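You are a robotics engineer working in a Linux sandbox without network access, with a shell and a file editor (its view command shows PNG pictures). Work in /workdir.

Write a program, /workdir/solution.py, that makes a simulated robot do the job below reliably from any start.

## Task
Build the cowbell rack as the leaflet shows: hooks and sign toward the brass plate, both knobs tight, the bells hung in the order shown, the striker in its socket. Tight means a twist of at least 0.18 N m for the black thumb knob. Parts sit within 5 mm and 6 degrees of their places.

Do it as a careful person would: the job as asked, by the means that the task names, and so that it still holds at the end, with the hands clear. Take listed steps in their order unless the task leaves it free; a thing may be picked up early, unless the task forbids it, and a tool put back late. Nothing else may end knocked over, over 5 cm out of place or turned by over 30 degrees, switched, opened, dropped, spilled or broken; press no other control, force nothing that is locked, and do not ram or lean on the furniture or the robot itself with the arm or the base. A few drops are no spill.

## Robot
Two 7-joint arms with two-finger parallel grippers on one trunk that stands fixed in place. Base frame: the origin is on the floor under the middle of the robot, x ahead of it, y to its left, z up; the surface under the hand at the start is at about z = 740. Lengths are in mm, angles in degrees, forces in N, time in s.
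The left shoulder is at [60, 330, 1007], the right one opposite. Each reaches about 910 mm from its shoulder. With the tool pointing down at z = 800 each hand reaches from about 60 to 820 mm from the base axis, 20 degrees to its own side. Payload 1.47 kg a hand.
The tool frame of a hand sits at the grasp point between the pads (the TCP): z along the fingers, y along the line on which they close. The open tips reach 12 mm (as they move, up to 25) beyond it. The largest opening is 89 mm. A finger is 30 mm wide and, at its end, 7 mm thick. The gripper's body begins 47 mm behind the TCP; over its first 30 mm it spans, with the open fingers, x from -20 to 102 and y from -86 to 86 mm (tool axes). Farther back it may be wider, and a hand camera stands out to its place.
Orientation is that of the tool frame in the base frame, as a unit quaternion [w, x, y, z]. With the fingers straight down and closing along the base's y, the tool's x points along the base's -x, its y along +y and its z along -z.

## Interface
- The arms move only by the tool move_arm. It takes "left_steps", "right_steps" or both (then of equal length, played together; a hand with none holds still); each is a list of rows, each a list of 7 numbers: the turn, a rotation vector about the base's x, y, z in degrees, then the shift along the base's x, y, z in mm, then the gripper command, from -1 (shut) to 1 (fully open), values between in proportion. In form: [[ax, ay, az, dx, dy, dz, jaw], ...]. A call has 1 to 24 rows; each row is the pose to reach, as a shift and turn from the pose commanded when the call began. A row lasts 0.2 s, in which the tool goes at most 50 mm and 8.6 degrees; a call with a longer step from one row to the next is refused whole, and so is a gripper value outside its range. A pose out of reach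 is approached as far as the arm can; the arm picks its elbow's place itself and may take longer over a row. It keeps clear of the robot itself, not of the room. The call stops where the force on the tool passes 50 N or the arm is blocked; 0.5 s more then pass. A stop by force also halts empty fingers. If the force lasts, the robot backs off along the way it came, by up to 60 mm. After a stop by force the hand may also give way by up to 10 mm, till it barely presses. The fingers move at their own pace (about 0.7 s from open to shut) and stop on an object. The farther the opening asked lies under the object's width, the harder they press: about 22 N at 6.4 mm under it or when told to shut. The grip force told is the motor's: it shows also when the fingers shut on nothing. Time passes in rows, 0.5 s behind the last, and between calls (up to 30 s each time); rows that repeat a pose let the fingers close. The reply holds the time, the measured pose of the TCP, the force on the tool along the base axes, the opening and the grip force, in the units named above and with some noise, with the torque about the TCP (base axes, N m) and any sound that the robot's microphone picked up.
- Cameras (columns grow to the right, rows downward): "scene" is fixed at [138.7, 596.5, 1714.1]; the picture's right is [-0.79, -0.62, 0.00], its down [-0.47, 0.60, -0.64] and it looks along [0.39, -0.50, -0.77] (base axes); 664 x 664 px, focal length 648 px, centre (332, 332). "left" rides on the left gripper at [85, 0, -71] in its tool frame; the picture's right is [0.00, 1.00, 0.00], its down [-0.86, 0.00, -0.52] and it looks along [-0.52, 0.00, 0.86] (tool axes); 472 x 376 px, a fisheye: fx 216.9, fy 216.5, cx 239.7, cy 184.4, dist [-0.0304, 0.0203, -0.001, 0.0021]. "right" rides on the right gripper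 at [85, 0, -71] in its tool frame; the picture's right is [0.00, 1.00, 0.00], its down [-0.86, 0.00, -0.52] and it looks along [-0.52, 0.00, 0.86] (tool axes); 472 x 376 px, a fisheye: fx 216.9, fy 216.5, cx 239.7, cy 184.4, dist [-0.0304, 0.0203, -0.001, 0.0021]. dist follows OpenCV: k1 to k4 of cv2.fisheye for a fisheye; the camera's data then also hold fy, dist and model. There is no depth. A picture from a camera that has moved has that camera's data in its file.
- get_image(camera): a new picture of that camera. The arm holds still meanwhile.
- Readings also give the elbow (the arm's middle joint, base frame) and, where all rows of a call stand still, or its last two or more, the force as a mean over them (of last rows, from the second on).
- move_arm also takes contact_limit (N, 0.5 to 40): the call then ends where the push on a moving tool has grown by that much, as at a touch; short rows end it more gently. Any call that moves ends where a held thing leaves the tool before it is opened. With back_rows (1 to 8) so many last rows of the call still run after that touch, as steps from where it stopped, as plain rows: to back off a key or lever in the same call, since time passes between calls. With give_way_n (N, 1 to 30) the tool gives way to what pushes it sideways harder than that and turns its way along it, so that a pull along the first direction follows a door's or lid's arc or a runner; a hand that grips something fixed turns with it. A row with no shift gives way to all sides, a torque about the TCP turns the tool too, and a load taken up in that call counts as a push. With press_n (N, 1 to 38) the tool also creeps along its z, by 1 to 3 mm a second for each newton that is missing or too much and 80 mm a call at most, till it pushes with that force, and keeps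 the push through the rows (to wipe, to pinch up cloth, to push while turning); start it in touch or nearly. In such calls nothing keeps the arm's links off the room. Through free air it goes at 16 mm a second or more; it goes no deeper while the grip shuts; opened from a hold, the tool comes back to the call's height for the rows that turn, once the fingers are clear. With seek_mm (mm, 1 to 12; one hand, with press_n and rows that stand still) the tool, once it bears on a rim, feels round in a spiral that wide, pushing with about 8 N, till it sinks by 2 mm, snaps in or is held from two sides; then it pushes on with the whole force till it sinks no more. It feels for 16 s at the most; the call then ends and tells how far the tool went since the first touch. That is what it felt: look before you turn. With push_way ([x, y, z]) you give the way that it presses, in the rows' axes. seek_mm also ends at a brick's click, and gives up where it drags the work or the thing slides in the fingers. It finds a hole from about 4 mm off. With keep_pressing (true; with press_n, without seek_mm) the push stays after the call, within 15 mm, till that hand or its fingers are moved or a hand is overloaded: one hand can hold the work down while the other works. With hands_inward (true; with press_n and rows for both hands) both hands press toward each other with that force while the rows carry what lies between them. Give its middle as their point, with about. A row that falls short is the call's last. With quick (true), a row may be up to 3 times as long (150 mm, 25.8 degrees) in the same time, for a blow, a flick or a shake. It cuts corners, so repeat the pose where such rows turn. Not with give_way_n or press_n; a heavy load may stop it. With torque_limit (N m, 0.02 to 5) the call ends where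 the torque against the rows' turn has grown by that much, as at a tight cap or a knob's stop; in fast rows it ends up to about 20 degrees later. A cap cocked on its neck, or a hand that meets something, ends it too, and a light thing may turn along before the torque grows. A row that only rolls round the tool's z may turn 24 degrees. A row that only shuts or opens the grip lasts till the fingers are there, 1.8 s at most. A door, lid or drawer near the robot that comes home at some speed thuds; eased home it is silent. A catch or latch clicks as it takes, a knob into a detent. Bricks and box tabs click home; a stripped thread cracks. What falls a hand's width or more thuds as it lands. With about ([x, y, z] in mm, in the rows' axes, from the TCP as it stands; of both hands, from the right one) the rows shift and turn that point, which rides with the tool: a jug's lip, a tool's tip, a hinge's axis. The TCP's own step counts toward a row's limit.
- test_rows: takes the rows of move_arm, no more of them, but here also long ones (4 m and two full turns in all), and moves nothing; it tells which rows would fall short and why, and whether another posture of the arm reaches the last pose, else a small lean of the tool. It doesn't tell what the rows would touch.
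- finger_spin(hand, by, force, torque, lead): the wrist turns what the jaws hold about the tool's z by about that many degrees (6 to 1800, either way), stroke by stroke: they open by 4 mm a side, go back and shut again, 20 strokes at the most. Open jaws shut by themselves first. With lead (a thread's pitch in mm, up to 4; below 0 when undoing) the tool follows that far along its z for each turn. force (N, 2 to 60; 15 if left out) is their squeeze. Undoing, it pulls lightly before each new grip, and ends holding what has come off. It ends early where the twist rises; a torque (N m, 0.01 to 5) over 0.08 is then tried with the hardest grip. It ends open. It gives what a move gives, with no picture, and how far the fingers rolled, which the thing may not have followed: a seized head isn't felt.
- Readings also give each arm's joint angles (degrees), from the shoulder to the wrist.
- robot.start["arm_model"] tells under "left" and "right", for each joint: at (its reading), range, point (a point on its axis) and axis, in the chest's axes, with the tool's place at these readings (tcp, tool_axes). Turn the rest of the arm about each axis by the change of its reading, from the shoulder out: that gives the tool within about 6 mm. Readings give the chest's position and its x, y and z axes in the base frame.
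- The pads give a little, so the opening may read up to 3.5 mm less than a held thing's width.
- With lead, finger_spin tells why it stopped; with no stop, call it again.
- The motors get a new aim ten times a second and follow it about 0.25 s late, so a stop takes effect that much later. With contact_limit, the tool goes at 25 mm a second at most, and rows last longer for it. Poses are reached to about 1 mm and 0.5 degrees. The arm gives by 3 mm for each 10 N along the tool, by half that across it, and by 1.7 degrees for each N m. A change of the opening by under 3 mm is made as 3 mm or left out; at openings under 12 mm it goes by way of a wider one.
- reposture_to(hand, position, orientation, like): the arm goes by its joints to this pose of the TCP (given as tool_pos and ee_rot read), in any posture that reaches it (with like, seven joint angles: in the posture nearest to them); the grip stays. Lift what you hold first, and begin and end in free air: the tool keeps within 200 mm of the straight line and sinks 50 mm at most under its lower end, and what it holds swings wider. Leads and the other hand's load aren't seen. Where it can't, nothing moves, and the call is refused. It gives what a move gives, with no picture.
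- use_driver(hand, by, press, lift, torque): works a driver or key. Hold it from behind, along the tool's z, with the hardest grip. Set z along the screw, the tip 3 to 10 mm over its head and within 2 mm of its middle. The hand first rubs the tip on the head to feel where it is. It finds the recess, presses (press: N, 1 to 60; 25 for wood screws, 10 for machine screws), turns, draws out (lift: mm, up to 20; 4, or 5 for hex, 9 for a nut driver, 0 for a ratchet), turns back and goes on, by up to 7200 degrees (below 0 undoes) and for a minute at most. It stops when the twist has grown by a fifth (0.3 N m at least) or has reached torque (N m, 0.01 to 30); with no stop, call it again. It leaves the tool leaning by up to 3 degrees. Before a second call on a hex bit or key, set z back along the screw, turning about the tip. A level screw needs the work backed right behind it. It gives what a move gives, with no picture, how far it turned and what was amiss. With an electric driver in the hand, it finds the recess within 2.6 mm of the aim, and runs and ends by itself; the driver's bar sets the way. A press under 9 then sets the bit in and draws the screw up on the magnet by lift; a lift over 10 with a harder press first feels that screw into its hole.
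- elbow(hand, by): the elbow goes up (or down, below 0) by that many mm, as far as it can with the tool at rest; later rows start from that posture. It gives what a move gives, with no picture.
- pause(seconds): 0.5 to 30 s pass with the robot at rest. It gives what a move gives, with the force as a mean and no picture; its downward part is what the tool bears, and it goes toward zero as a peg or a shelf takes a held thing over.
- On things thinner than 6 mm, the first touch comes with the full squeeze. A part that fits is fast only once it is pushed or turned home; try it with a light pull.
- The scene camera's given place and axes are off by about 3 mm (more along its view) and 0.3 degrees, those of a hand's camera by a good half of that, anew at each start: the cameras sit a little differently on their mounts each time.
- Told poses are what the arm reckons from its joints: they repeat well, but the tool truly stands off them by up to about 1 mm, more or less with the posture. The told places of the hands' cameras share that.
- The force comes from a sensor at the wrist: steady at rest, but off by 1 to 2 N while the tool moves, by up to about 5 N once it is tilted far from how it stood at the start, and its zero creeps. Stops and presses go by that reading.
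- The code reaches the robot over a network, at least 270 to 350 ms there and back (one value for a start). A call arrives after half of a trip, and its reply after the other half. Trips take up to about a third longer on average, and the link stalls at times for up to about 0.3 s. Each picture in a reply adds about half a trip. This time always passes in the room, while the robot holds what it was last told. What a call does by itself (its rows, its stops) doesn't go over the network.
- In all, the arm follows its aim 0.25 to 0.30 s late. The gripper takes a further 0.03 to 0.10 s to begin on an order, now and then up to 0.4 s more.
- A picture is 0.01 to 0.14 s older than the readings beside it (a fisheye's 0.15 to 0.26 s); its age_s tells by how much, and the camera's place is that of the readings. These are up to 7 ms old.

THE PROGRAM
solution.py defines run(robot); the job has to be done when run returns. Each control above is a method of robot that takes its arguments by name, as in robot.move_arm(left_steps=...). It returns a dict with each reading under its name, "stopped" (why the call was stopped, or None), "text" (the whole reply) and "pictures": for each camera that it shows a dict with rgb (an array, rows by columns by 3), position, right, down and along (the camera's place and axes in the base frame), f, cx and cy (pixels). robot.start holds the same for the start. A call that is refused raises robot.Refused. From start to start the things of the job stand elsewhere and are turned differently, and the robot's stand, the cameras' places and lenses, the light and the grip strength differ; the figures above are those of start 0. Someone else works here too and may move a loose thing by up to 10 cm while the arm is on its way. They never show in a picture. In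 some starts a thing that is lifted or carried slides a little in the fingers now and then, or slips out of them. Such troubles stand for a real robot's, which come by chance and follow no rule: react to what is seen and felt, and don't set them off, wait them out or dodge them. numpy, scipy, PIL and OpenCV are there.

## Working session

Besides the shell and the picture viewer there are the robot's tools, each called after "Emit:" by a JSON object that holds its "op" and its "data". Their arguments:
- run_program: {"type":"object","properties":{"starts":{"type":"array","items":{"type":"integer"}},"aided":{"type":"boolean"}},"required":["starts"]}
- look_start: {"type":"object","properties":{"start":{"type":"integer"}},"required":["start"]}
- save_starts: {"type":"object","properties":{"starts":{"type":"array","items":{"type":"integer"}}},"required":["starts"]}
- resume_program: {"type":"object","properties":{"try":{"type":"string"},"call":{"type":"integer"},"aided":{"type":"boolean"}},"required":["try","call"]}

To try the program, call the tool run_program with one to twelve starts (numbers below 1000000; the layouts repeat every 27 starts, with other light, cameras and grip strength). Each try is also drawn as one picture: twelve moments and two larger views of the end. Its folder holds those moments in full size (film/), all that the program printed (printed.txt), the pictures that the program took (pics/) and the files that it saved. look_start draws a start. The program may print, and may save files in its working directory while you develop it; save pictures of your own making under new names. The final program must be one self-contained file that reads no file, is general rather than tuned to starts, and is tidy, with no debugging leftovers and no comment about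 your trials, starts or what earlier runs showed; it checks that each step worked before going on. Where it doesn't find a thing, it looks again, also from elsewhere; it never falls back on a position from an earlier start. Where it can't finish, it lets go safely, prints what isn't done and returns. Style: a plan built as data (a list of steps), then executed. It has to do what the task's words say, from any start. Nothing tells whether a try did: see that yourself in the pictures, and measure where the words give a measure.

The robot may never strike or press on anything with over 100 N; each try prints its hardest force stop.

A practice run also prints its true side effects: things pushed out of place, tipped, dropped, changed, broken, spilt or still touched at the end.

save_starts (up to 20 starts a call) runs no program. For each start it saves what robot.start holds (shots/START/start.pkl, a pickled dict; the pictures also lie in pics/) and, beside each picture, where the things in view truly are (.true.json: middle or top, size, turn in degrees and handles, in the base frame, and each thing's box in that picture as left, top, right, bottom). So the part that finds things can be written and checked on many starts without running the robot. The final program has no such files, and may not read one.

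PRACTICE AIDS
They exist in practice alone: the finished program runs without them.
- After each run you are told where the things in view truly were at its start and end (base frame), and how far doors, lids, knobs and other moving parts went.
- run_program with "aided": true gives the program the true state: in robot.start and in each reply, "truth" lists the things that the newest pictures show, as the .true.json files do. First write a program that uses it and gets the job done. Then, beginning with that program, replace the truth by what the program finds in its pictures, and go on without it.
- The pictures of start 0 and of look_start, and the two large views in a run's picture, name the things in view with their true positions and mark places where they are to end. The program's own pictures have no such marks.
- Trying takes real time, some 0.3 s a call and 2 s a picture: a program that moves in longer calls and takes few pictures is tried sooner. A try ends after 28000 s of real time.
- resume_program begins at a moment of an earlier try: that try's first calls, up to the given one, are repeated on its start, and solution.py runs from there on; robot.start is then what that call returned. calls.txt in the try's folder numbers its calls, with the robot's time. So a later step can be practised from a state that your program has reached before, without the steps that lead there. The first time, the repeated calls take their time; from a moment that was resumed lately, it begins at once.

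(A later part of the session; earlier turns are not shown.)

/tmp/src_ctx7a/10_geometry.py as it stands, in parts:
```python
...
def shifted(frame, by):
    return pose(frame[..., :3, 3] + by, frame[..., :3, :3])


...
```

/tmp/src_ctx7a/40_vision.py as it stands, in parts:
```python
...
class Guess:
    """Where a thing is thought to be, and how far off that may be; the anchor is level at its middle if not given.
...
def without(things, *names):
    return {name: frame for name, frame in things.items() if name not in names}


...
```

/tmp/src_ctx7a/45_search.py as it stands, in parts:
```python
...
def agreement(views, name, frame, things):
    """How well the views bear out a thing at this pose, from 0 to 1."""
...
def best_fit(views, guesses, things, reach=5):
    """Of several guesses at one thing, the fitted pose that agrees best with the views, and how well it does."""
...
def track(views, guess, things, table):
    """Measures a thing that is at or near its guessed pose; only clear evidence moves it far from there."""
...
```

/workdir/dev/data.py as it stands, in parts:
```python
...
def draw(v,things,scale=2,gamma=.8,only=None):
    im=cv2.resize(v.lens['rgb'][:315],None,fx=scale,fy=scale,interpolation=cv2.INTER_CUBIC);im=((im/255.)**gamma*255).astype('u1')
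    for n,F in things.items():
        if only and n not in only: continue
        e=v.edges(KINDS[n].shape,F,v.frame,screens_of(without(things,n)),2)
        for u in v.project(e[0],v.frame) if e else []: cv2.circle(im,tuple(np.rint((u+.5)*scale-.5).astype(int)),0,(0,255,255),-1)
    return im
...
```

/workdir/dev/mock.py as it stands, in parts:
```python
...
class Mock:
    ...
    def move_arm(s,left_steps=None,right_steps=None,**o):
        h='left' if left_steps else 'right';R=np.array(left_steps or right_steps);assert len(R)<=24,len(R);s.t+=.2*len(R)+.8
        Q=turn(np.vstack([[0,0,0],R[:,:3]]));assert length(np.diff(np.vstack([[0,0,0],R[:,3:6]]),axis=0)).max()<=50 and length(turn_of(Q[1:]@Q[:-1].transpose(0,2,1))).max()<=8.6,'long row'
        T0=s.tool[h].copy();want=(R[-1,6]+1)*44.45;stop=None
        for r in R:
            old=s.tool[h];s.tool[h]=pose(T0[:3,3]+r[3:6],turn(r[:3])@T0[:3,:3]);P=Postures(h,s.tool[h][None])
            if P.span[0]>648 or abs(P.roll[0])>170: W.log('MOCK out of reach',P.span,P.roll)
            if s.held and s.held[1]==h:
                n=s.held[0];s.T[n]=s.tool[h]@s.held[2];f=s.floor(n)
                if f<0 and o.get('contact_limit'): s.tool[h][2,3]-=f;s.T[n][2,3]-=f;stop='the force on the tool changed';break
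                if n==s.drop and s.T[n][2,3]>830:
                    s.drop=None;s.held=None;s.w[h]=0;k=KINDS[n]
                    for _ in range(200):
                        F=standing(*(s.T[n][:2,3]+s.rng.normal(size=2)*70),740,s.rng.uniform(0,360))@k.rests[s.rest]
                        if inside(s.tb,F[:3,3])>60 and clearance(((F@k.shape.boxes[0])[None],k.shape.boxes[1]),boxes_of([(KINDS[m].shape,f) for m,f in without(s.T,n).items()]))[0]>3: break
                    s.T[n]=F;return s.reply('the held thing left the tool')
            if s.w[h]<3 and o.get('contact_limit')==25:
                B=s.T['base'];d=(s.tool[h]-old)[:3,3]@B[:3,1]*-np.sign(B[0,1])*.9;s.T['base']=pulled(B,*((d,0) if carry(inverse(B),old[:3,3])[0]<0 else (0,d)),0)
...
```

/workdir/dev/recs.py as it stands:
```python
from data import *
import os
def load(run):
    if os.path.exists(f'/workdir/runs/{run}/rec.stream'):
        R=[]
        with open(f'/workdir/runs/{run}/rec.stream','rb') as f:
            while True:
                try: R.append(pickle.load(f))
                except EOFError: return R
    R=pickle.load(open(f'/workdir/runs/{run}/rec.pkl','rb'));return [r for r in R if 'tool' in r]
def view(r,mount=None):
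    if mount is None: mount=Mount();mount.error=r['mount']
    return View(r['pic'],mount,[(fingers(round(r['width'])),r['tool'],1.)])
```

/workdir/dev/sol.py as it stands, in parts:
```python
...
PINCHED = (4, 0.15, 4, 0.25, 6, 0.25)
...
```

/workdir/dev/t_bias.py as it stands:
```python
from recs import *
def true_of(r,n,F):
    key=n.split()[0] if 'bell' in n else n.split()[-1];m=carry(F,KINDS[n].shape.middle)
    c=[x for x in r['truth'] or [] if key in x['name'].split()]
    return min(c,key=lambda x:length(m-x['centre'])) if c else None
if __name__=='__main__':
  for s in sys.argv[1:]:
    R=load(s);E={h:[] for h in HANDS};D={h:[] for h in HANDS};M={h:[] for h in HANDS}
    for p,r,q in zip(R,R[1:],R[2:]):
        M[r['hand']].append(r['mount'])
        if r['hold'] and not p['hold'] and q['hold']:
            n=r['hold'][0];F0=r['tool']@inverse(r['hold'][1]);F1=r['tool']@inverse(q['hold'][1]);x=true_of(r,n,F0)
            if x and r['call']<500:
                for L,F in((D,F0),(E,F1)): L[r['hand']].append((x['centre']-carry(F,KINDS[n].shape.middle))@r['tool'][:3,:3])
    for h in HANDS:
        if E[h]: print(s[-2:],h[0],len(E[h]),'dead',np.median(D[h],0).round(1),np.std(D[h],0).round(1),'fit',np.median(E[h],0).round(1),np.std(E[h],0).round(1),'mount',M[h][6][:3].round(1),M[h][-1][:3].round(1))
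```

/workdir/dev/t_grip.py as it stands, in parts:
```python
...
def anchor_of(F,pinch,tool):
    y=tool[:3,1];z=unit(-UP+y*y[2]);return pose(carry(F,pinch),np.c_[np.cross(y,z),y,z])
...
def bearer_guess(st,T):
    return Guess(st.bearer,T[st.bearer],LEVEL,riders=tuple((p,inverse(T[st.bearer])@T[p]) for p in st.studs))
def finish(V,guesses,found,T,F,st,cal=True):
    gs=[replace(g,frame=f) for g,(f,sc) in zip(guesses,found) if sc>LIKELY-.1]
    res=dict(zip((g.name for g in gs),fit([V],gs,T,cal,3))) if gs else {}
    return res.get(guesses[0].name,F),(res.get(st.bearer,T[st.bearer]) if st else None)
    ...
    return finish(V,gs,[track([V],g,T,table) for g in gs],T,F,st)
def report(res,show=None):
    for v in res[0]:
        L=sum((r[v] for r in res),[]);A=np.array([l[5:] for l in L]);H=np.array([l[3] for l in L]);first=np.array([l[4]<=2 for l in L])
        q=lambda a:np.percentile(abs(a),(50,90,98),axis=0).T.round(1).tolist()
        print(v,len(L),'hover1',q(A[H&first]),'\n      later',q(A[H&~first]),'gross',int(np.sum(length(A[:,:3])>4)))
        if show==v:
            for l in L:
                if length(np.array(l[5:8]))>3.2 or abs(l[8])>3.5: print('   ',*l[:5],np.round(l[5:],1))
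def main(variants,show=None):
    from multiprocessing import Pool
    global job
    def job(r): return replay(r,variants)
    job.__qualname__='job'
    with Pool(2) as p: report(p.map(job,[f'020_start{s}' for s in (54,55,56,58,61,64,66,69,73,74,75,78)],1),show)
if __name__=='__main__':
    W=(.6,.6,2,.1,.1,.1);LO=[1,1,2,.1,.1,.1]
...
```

```bash
cd /workdir; cat > dev/t_grip2.py <<'E'
from t_grip import *
import t_grip
def two(V,n,F,pc,tool,T,table,st,o):
    A=anchor_of(F,pc,tool);free=o['free'] if n!='striker' else o['sfree']
    g=Guess(n,F,free,A);others=without(T,n)
    still=best_fit([V],[g],others,3)
    slid=best_fit([V],[replace(g,frame=shifted(F,d*A[:3,2])) for d in o['steps']],others,3)
    best=slid if slid[1]>still[1]+.03 else still
    if best[1]<o['loose']:
        t=track([V],replace(g,freedom=PINCHED),T,table)
        if t[1]>best[1]+o['margin']: best=t
    gs=[g]+([bearer_guess(st,T)] if st else [])
    return finish(V,gs,[best]+[track([V],b,T,table) for b in gs[1:]],T,F,st)
if __name__=='__main__':
    W=(.6,.6,2,.1,.1,.1);LO=[1,1,2,.1,.1,.1]
    b=dict(fn=two,old=1,free=(.3,.15,3,.25,.5,.25),sfree=(.3,.3,3,2,2,.25),steps=(-4,3,6,9),loose=.7,margin=.1,slack=W)
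    main({'a':b,'b':{**b,'free':(.1,.15,3,.25,.25,.25)},'c':{**b,'slack':(.6,.6,4,.1,.1,.1),'free':(.6,.15,3,.25,.5,.25)}},'a')
E
sed -i 's/^def report(res,show=None):/def report(res,show=None):\n    pickle.dump(res,open("\/tmp\/res.pkl","wb"))/' dev/t_grip.py
OMP_NUM_THREADS=1 OPENBLAS_NUM_THREADS=1 timeout 570 python dev/t_grip2.py | sed -E 's/ +/ /g'; python - <<'E'
import pickle,numpy as np
res=pickle.load(open('/tmp/res.pkl','rb'))
for v in 'abc':
  L=sum((r[v] for r in res),[]);print(v,end=': ')
  for k in('post','beam','knob','sign','bell','striker'):
    A=np.array([l[5:] for l in L if k in l[2] and l[3]]);print(k,len(A),A[:,0].mean().round(1),np.sqrt((A**2).mean(0)).round(1),end='; ')
  print()
E
```

```text
a 453 hover1 [[0.5, 1.6, 2.2], [0.4, 1.0, 1.2], [0.6, 1.5, 2.5], [0.4, 0.7, 0.9]] 
 later [[1.1, 2.9, 4.9], [0.4, 0.8, 1.2], [0.8, 1.8, 3.9], [0.4, 1.8, 3.2]] gross 17
 55 364 beam False 22 [-4.2 1.1 -1.5 3. ]
 55 366 beam False 23 [-3.2 1.2 -2.3 1.2]
 55 374 beam False 25 [-2.5 -1.2 -3.7 0.5]
 55 378 beam False 26 [-3.1 -1.8 -2.4 0.2]
 55 385 beam False 28 [-1.9 0.7 -2.8 0.3]
 55 388 beam False 29 [-3.4 -1.2 0.4 -0.1]
 55 392 beam True 30 [-2.1 0.2 -4.5 -0.4]
 55 395 beam True 31 [-5.6 -0.5 -1.2 0.4]
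 58 355 second knob False 3 [ 3. -0.3 2.3 0.2]
 58 357 second knob False 4 [ 2. -0.7 3.6 0.5]
 58 359 second knob False 5 [ 2.4 -0.4 2.4 -0.3]
 58 361 second knob False 6 [ 2.1 -1.1 2.6 -0.2]
 66 311 sign False 1 [ 3.8 0.1 -6. -1.9]
 66 315 sign True 2 [ 2.8 -0.9 -5.4 1.9]
 66 481 striker True 4 [ 2.9 1.5 1.5 -2.4]
 69 159 beam True 2 [ 2.2 -0.9 -2.3 0.3]
 75 239 first post True 10 [-3.4 -0.9 0.6 -2.7]
 75 255 first post True 13 [-4. -0.6 1.2 -3.8]
 75 257 first post True 14 [-4.7 -1.1 0.7 -1.4]
 75 264 first post True 15 [-3.7 -0.2 1.6 -3.2]
 75 266 first post True 16 [-5.1 -1.1 1. -1.6]
 75 275 first post False 17 [-7.1 -0.4 3.7 -2. ]
 75 277 first post False 18 [-7.3 -0.2 2. 6.7]
 78 122 beam True 2 [ 2.1 -0.3 -3.4 0.2]
 78 128 beam True 3 [ 2.4 -0.5 -4. -1.6]
 78 130 beam True 4 [ 2. 0.1 -3.8 0.3]
b 453 hover1 [[0.5, 1.6, 2.3], [0.4, 0.9, 1.2], [0.6, 1.5, 2.6], [0.3, 0.6, 0.9]] 
 later [[1.1, 2.5, 5.8], [0.4, 0.9, 1.3], [0.8, 1.8, 4.1], [0.4, 2.3, 3.1]] gross 19
c 453 hover1 [[0.5, 1.5, 2.4], [0.4, 1.0, 1.2], [0.5, 1.6, 2.6], [0.3, 0.7, 0.9]] 
 later [[1.1, 2.9, 3.4], [0.4, 0.8, 1.2], [0.7, 1.7, 3.6], [0.4, 2.5, 3.0]] gross 14
a: post 41 -0.3 [1.7 0.6 0.8 1.3]; beam 40 0.7 [1.7 0.5 1.7 0.5]; knob 33 0.2 [0.8 0.6 0.6 0.4]; sign 13 0.5 [1.  0.8 1.8 0.6]; bell 47 0.3 [0.8 0.4 0.9 0.4]; striker 14 1.2 [1.4 0.7 0.9 0.8]; 
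b: post 41 -0.5 [2.  0.6 1.  1.1]; beam 40 0.8 [1.4 0.5 1.8 1. ]; knob 33 0.2 [0.8 0.6 0.6 0.4]; sign 13 0.4 [1.2 0.8 2.  0.6]; bell 47 0.3 [0.8 0.4 0.8 0.4]; striker 14 1.2 [1.4 0.7 0.9 0.8]; 
c: post 41 -0.2 [1.5 0.6 0.8 1.3]; beam 40 0.8 [1.6 0.6 1.7 0.5]; knob 33 0.3 [0.9 0.6 0.6 0.4]; sign 13 0.5 [0.9 0.8 1.7 0.6]; bell 47 0.4 [0.8 0.4 0.9 0.4]; striker 14 1.2 [1.3 0.7 0.9 0.8]; 
```

```bash
cd /workdir; cat >> dev/t_grip.py <<'E'
def kinds():
    res=pickle.load(open('/tmp/res.pkl','rb'))
    for v in res[0]:
        L=sum((r[v] for r in res),[]);print(v,end=': ')
        for k in('post','beam','knob','sign','bell','striker'):
            A=np.array([l[5:] for l in L if k in l[2] and l[3] and l[4]<5]);print(k,len(A),A[:,0].mean().round(1),np.sqrt((A[:,[0,2,3]]**2).mean(0)).round(1),end='; ')
        print()
E
cat > dev/t_grip3.py <<'E'
from t_grip2 import *
S=(.6,.6,.6,.1,.1,.1);LO=[1,1,2,.1,.1,.1]
b=dict(fn=two,old=1,free=(.3,.15,3,.25,.5,.25),sfree=(.3,.3,3,2,2,.25),steps=(-4,4,8),loose=.7,margin=.1,slack=S)
c={**b,'old':0,'precal':True,'minfo':LO}
main({'old':dict(fn=old,old=1),'x.3':b,'x1':{**b,'free':(1,.15,3,.25,.5,.25)},'cal.3':c,'cal1':{**c,'free':(1,.15,3,.25,.5,.25)}});kinds()
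E
OMP_NUM_THREADS=1 OPENBLAS_NUM_THREADS=1 timeout 570 python dev/t_grip3.py | sed -E 's/ +/ /g' | tail -5
```

```text
old: post 29 -0.2 [2.4 1. 2.1]; beam 27 0.9 [1.2 1.4 0.5]; knob 33 0.6 [1. 0.9 0.9]; sign 13 0.7 [1.2 1.8 0.8]; bell 42 0.5 [1.7 1.3 3.2]; striker 9 1.9 [2.3 1.2 1.1]; 
x.3: post 29 -0.4 [2.2 0.9 2.2]; beam 27 0.8 [1.2 1.3 0.5]; knob 33 0.3 [0.9 0.6 0.4]; sign 13 0.6 [1. 1.8 0.6]; bell 42 0.4 [0.9 0.8 0.4]; striker 9 1.3 [1.6 1. 1. ]; 
x1: post 29 -0.2 [2.2 0.9 2.1]; beam 27 1.0 [1.2 1.3 0.5]; knob 33 0.5 [1. 0.8 0.4]; sign 13 0.5 [0.8 1.2 0.6]; bell 42 0.6 [1. 0.9 0.4]; striker 9 1.3 [1.6 1. 1. ]; 
cal.3: post 29 -0.4 [2.2 0.9 2.2]; beam 27 0.8 [1.1 1.2 0.5]; knob 33 0.3 [0.9 0.6 0.4]; sign 13 0.6 [1. 1.7 0.6]; bell 42 0.4 [0.9 0.9 0.4]; striker 9 1.2 [1.4 0.9 0.8]; 
cal1: post 29 -0.2 [2.1 0.9 2.1]; beam 27 0.8 [1. 1.2 0.5]; knob 33 0.5 [1. 0.8 0.4]; sign 13 0.6 [0.9 1.3 0.6]; bell 42 0.5 [1. 1. 0.4]; striker 9 1.3 [1.6 0.9 1. ]; 
```

```bash
cd /workdir; python - <<'E'
import sys; sys.path.insert(0,'dev')
from t_grip import *
def one(run,call,scale=2.4,crop=(90,0,390,315)):
    r=[r for r in load(run) if r['call']==call][0];V=view(r);n=r['hold'][0]
    print(n,agreement([V],n,r['things'][n],r['things']))
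    im=draw(V,r['things'],scale,only=[n]);x0,y0,x1,y1=(int(c*scale) for c in crop);return im[y0:y1,x0:x1]
cv2.imwrite('v/m.png',np.hstack([one('020_start75',205),one('020_start78',122)])[...,::-1])
E
```

```text
first post 0.5437020973556409
beam 0.6695447276210251
```

View /workdir/v/m.png

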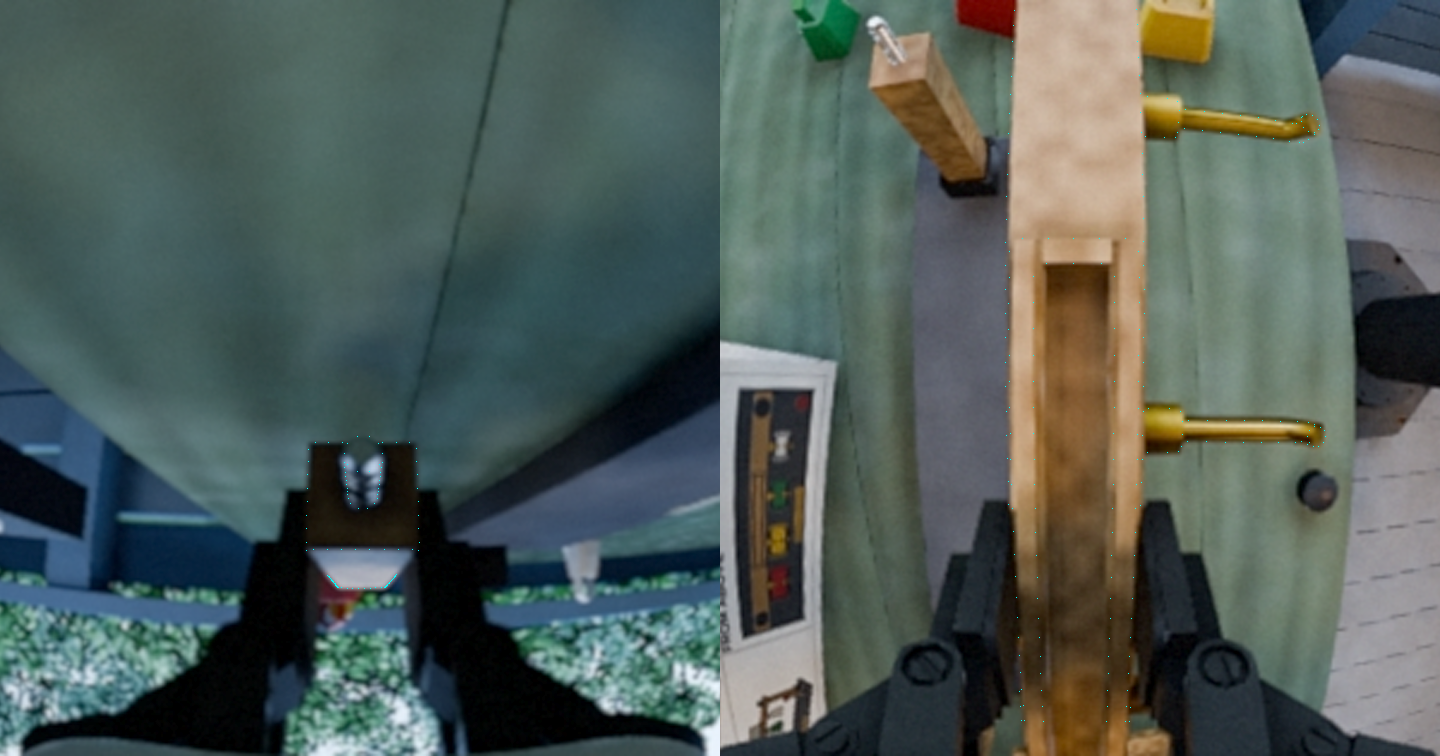

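```bash
cd /workdir; grep -h "contact_limit': 25" runs/020_start{75,58,64,73,66,69,78,54,61,74}/log.txt | sed -E "s/.*\[([0-9]+) [0-9]+s\] +move_arm (l|r)[a-z]+ \{[^}]*\}/\1 \2/; s/ T \[[^]]*\] w 0.0//; s/ +/ /g; s/the force on the tool//" | cut -c1-200 | head -50; grep -n -A3 -B1 "^ *89\b" runs/020_start75/calls.txt | cut -c1-400; ls runs/020_start75 | grep -v jpg
```

```text
59 r [730.6 7.7 807.2] F [0.5, -0.6, -1.1] stopped in row 14 (right hand):  changed by as much as was asked; the commanded pose now lies on the row's line, as far along as {'stopped in row 14 (right h
76 l [702.1 32.1 808.2] F [0.1, -0.1, 0.0] stopped in row 14 (left hand):  changed by as much as was asked; the commanded pose now lies on the row's line, as far along as t {'stopped in row 14 (left h
89 l [722.6 40.2 816.9] F [-1.7, 0.6, 2.7] stopped in row 16 (left hand):  passed its limit at 50 N (the readings are from after the stop); the commanded pose is now the me {'stops so far': '1, the ha
105 r [ 628. -292.1 796.8] F [1.3, 0.4, 0.1] stopped in row 10 (right hand):  changed by as much as was asked; the commanded pose now lies on the row's line, as far along as {'stops so far': '1, the h
120 l [658.7 46.2 795.8] F [0.1, 0.0, 0.0] stopped in row 9 (left hand):  changed by as much as was asked; the commanded pose now lies on the row's line, as far along as th {'stops so far': '1, the ha
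136 r [ 604.5 -286. 795.6] F [0.9, 0.2, -0.3] stopped in row 11 (right hand):  changed by as much as was asked; the commanded pose now lies on the row's line, as far along as {'stops so far': '1, the 
107 r [767.2 -14.1 813.1] F [-0.5, 0.1, 1.3] stopped in row 14 (right hand):  changed by as much as was asked; the commanded pose now lies on the row's line, as far along as {'stopped in row 14 (right
122 r [741.1 -6.1 809.6] F [-0.7, 0.1, 0.3] stopped in row 13 (right hand):  changed by as much as was asked; the commanded pose now lies on the row's line, as far along as {'stopped in row 13 (right 
139 l [697.7 15.4 809.9] F [0.4, 0.5, -0.1] stopped in row 17 (left hand):  changed by as much as was asked; the commanded pose now lies on the row's line, as far along as t {'stopped in row 17 (left 
156 r [664. 11.2 804.5] F [11.6, -1.0, 8.5] 
169 r [ 657.6 -327.6 801.3] F [7.8, 5.2, 1.8] 
71 l [785.1 94.6 815.3] F [-0.2, -0.6, 0.8] stopped in row 18 (left hand):  changed by as much as was asked; the commanded pose now lies on the row's line, as far along as t {'stopped in row 18 (left 
86 l [750.5 101.6 807.8] F [13.3, 0.6, 7.5] 
102 r [ 717.4 -247.9 804.7] F [0.0, 0.3, 0.3] stopped in row 14 (right hand):  changed by as much as was asked; the commanded pose now lies on the row's line, as far along as {'stopped in row 14 (righ
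120 l [736.8 98.6 804.3] F [0.4, 0.2, 0.1] stopped in row 11 (left hand):  changed by as much as was asked; the commanded pose now lies on the row's line, as far along as t {'stopped in row 11 (left h
135 r [ 673. -247.3 803.6] F [10.3, 3.3, 3.6] 
155 l [708.5 95.5 803.7] F [10.3, -1.4, 7.5] 
169 l [704.5 97.7 796.7] F [8.5, -2.3, 1.4] 
59 l [707.5 36. 810.6] F [-0.5, -0.1, 0.2] stopped in row 20 (left hand):  changed by as much as was asked; the commanded pose now lies on the row's line, as far along as t {'stopped in row 20 (left h
74 l [683.3 40.3 802.1] F [11.3, 3.0, 6.3] 
89 r [ 681.5 -310.5 804.2] F [10.7, 3.5, 2.8] 
104 l [678.5 38. 796.9] F [7.7, -0.1, 2.2] 
56 l [739.2 159.4 805.7] F [0.0, -0.3, -0.4] stopped in row 11 (left hand):  changed by as much as was asked; the commanded pose now lies on the row's line, as far along as t {'stopped in row 11 (left
72 l [727. 167.2 800.6] F [10.6, -2.3, 3.9] 
55 r [ 677.9 -161.9 803.7] F [0.0, -0.7, 0.1] stopped in row 8 (right hand):  changed by as much as was asked; the commanded pose now lies on the row's line, as far along as t {'stopped in row 8 (righ
69 r [ 656.2 -164.1 803.6] F [10.6, 1.4, 3.4] 
36 l [736.8 210.7 801.9] F [11.5, -0.1, 4.6] 
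53 r [ 642. -128.4 802.8] F [11.0, -0.9, 3.4] 
34 r [ 652.8 -162.4 803.1] F [9.4, 3.9, 3.4] 
36 l [678.9 46.8 801.2] F [11.1, 0.0, 5.0] 
36 r [ 652.8 -108.9 796.3] F [9.9, 0.6, 3.4] 
88-88 258.0 s move_arm
89:89 261.9 s move_arm
90-90 263.2 s move_arm
91-91 264.7 s move_arm
92-92 268.4 s move_arm
calls.txt
film
film.png
log.txt
pics
printed.txt
rec.stream
solution.py
```

```bash
cd /workdir && wc -l src/*
```

```text
   25 src/00_head.py
   77 src/10_geometry.py
  256 src/20_shapes.py
  133 src/30_robot.py
  253 src/40_vision.py
  166 src/45_search.py
  281 src/50_planning.py
   70 src/55_sliding.py
  109 src/60_arms.py
  460 src/70_job.py
   49 src/80_plan.py
   17 src/90_run.py
 1896 total
```

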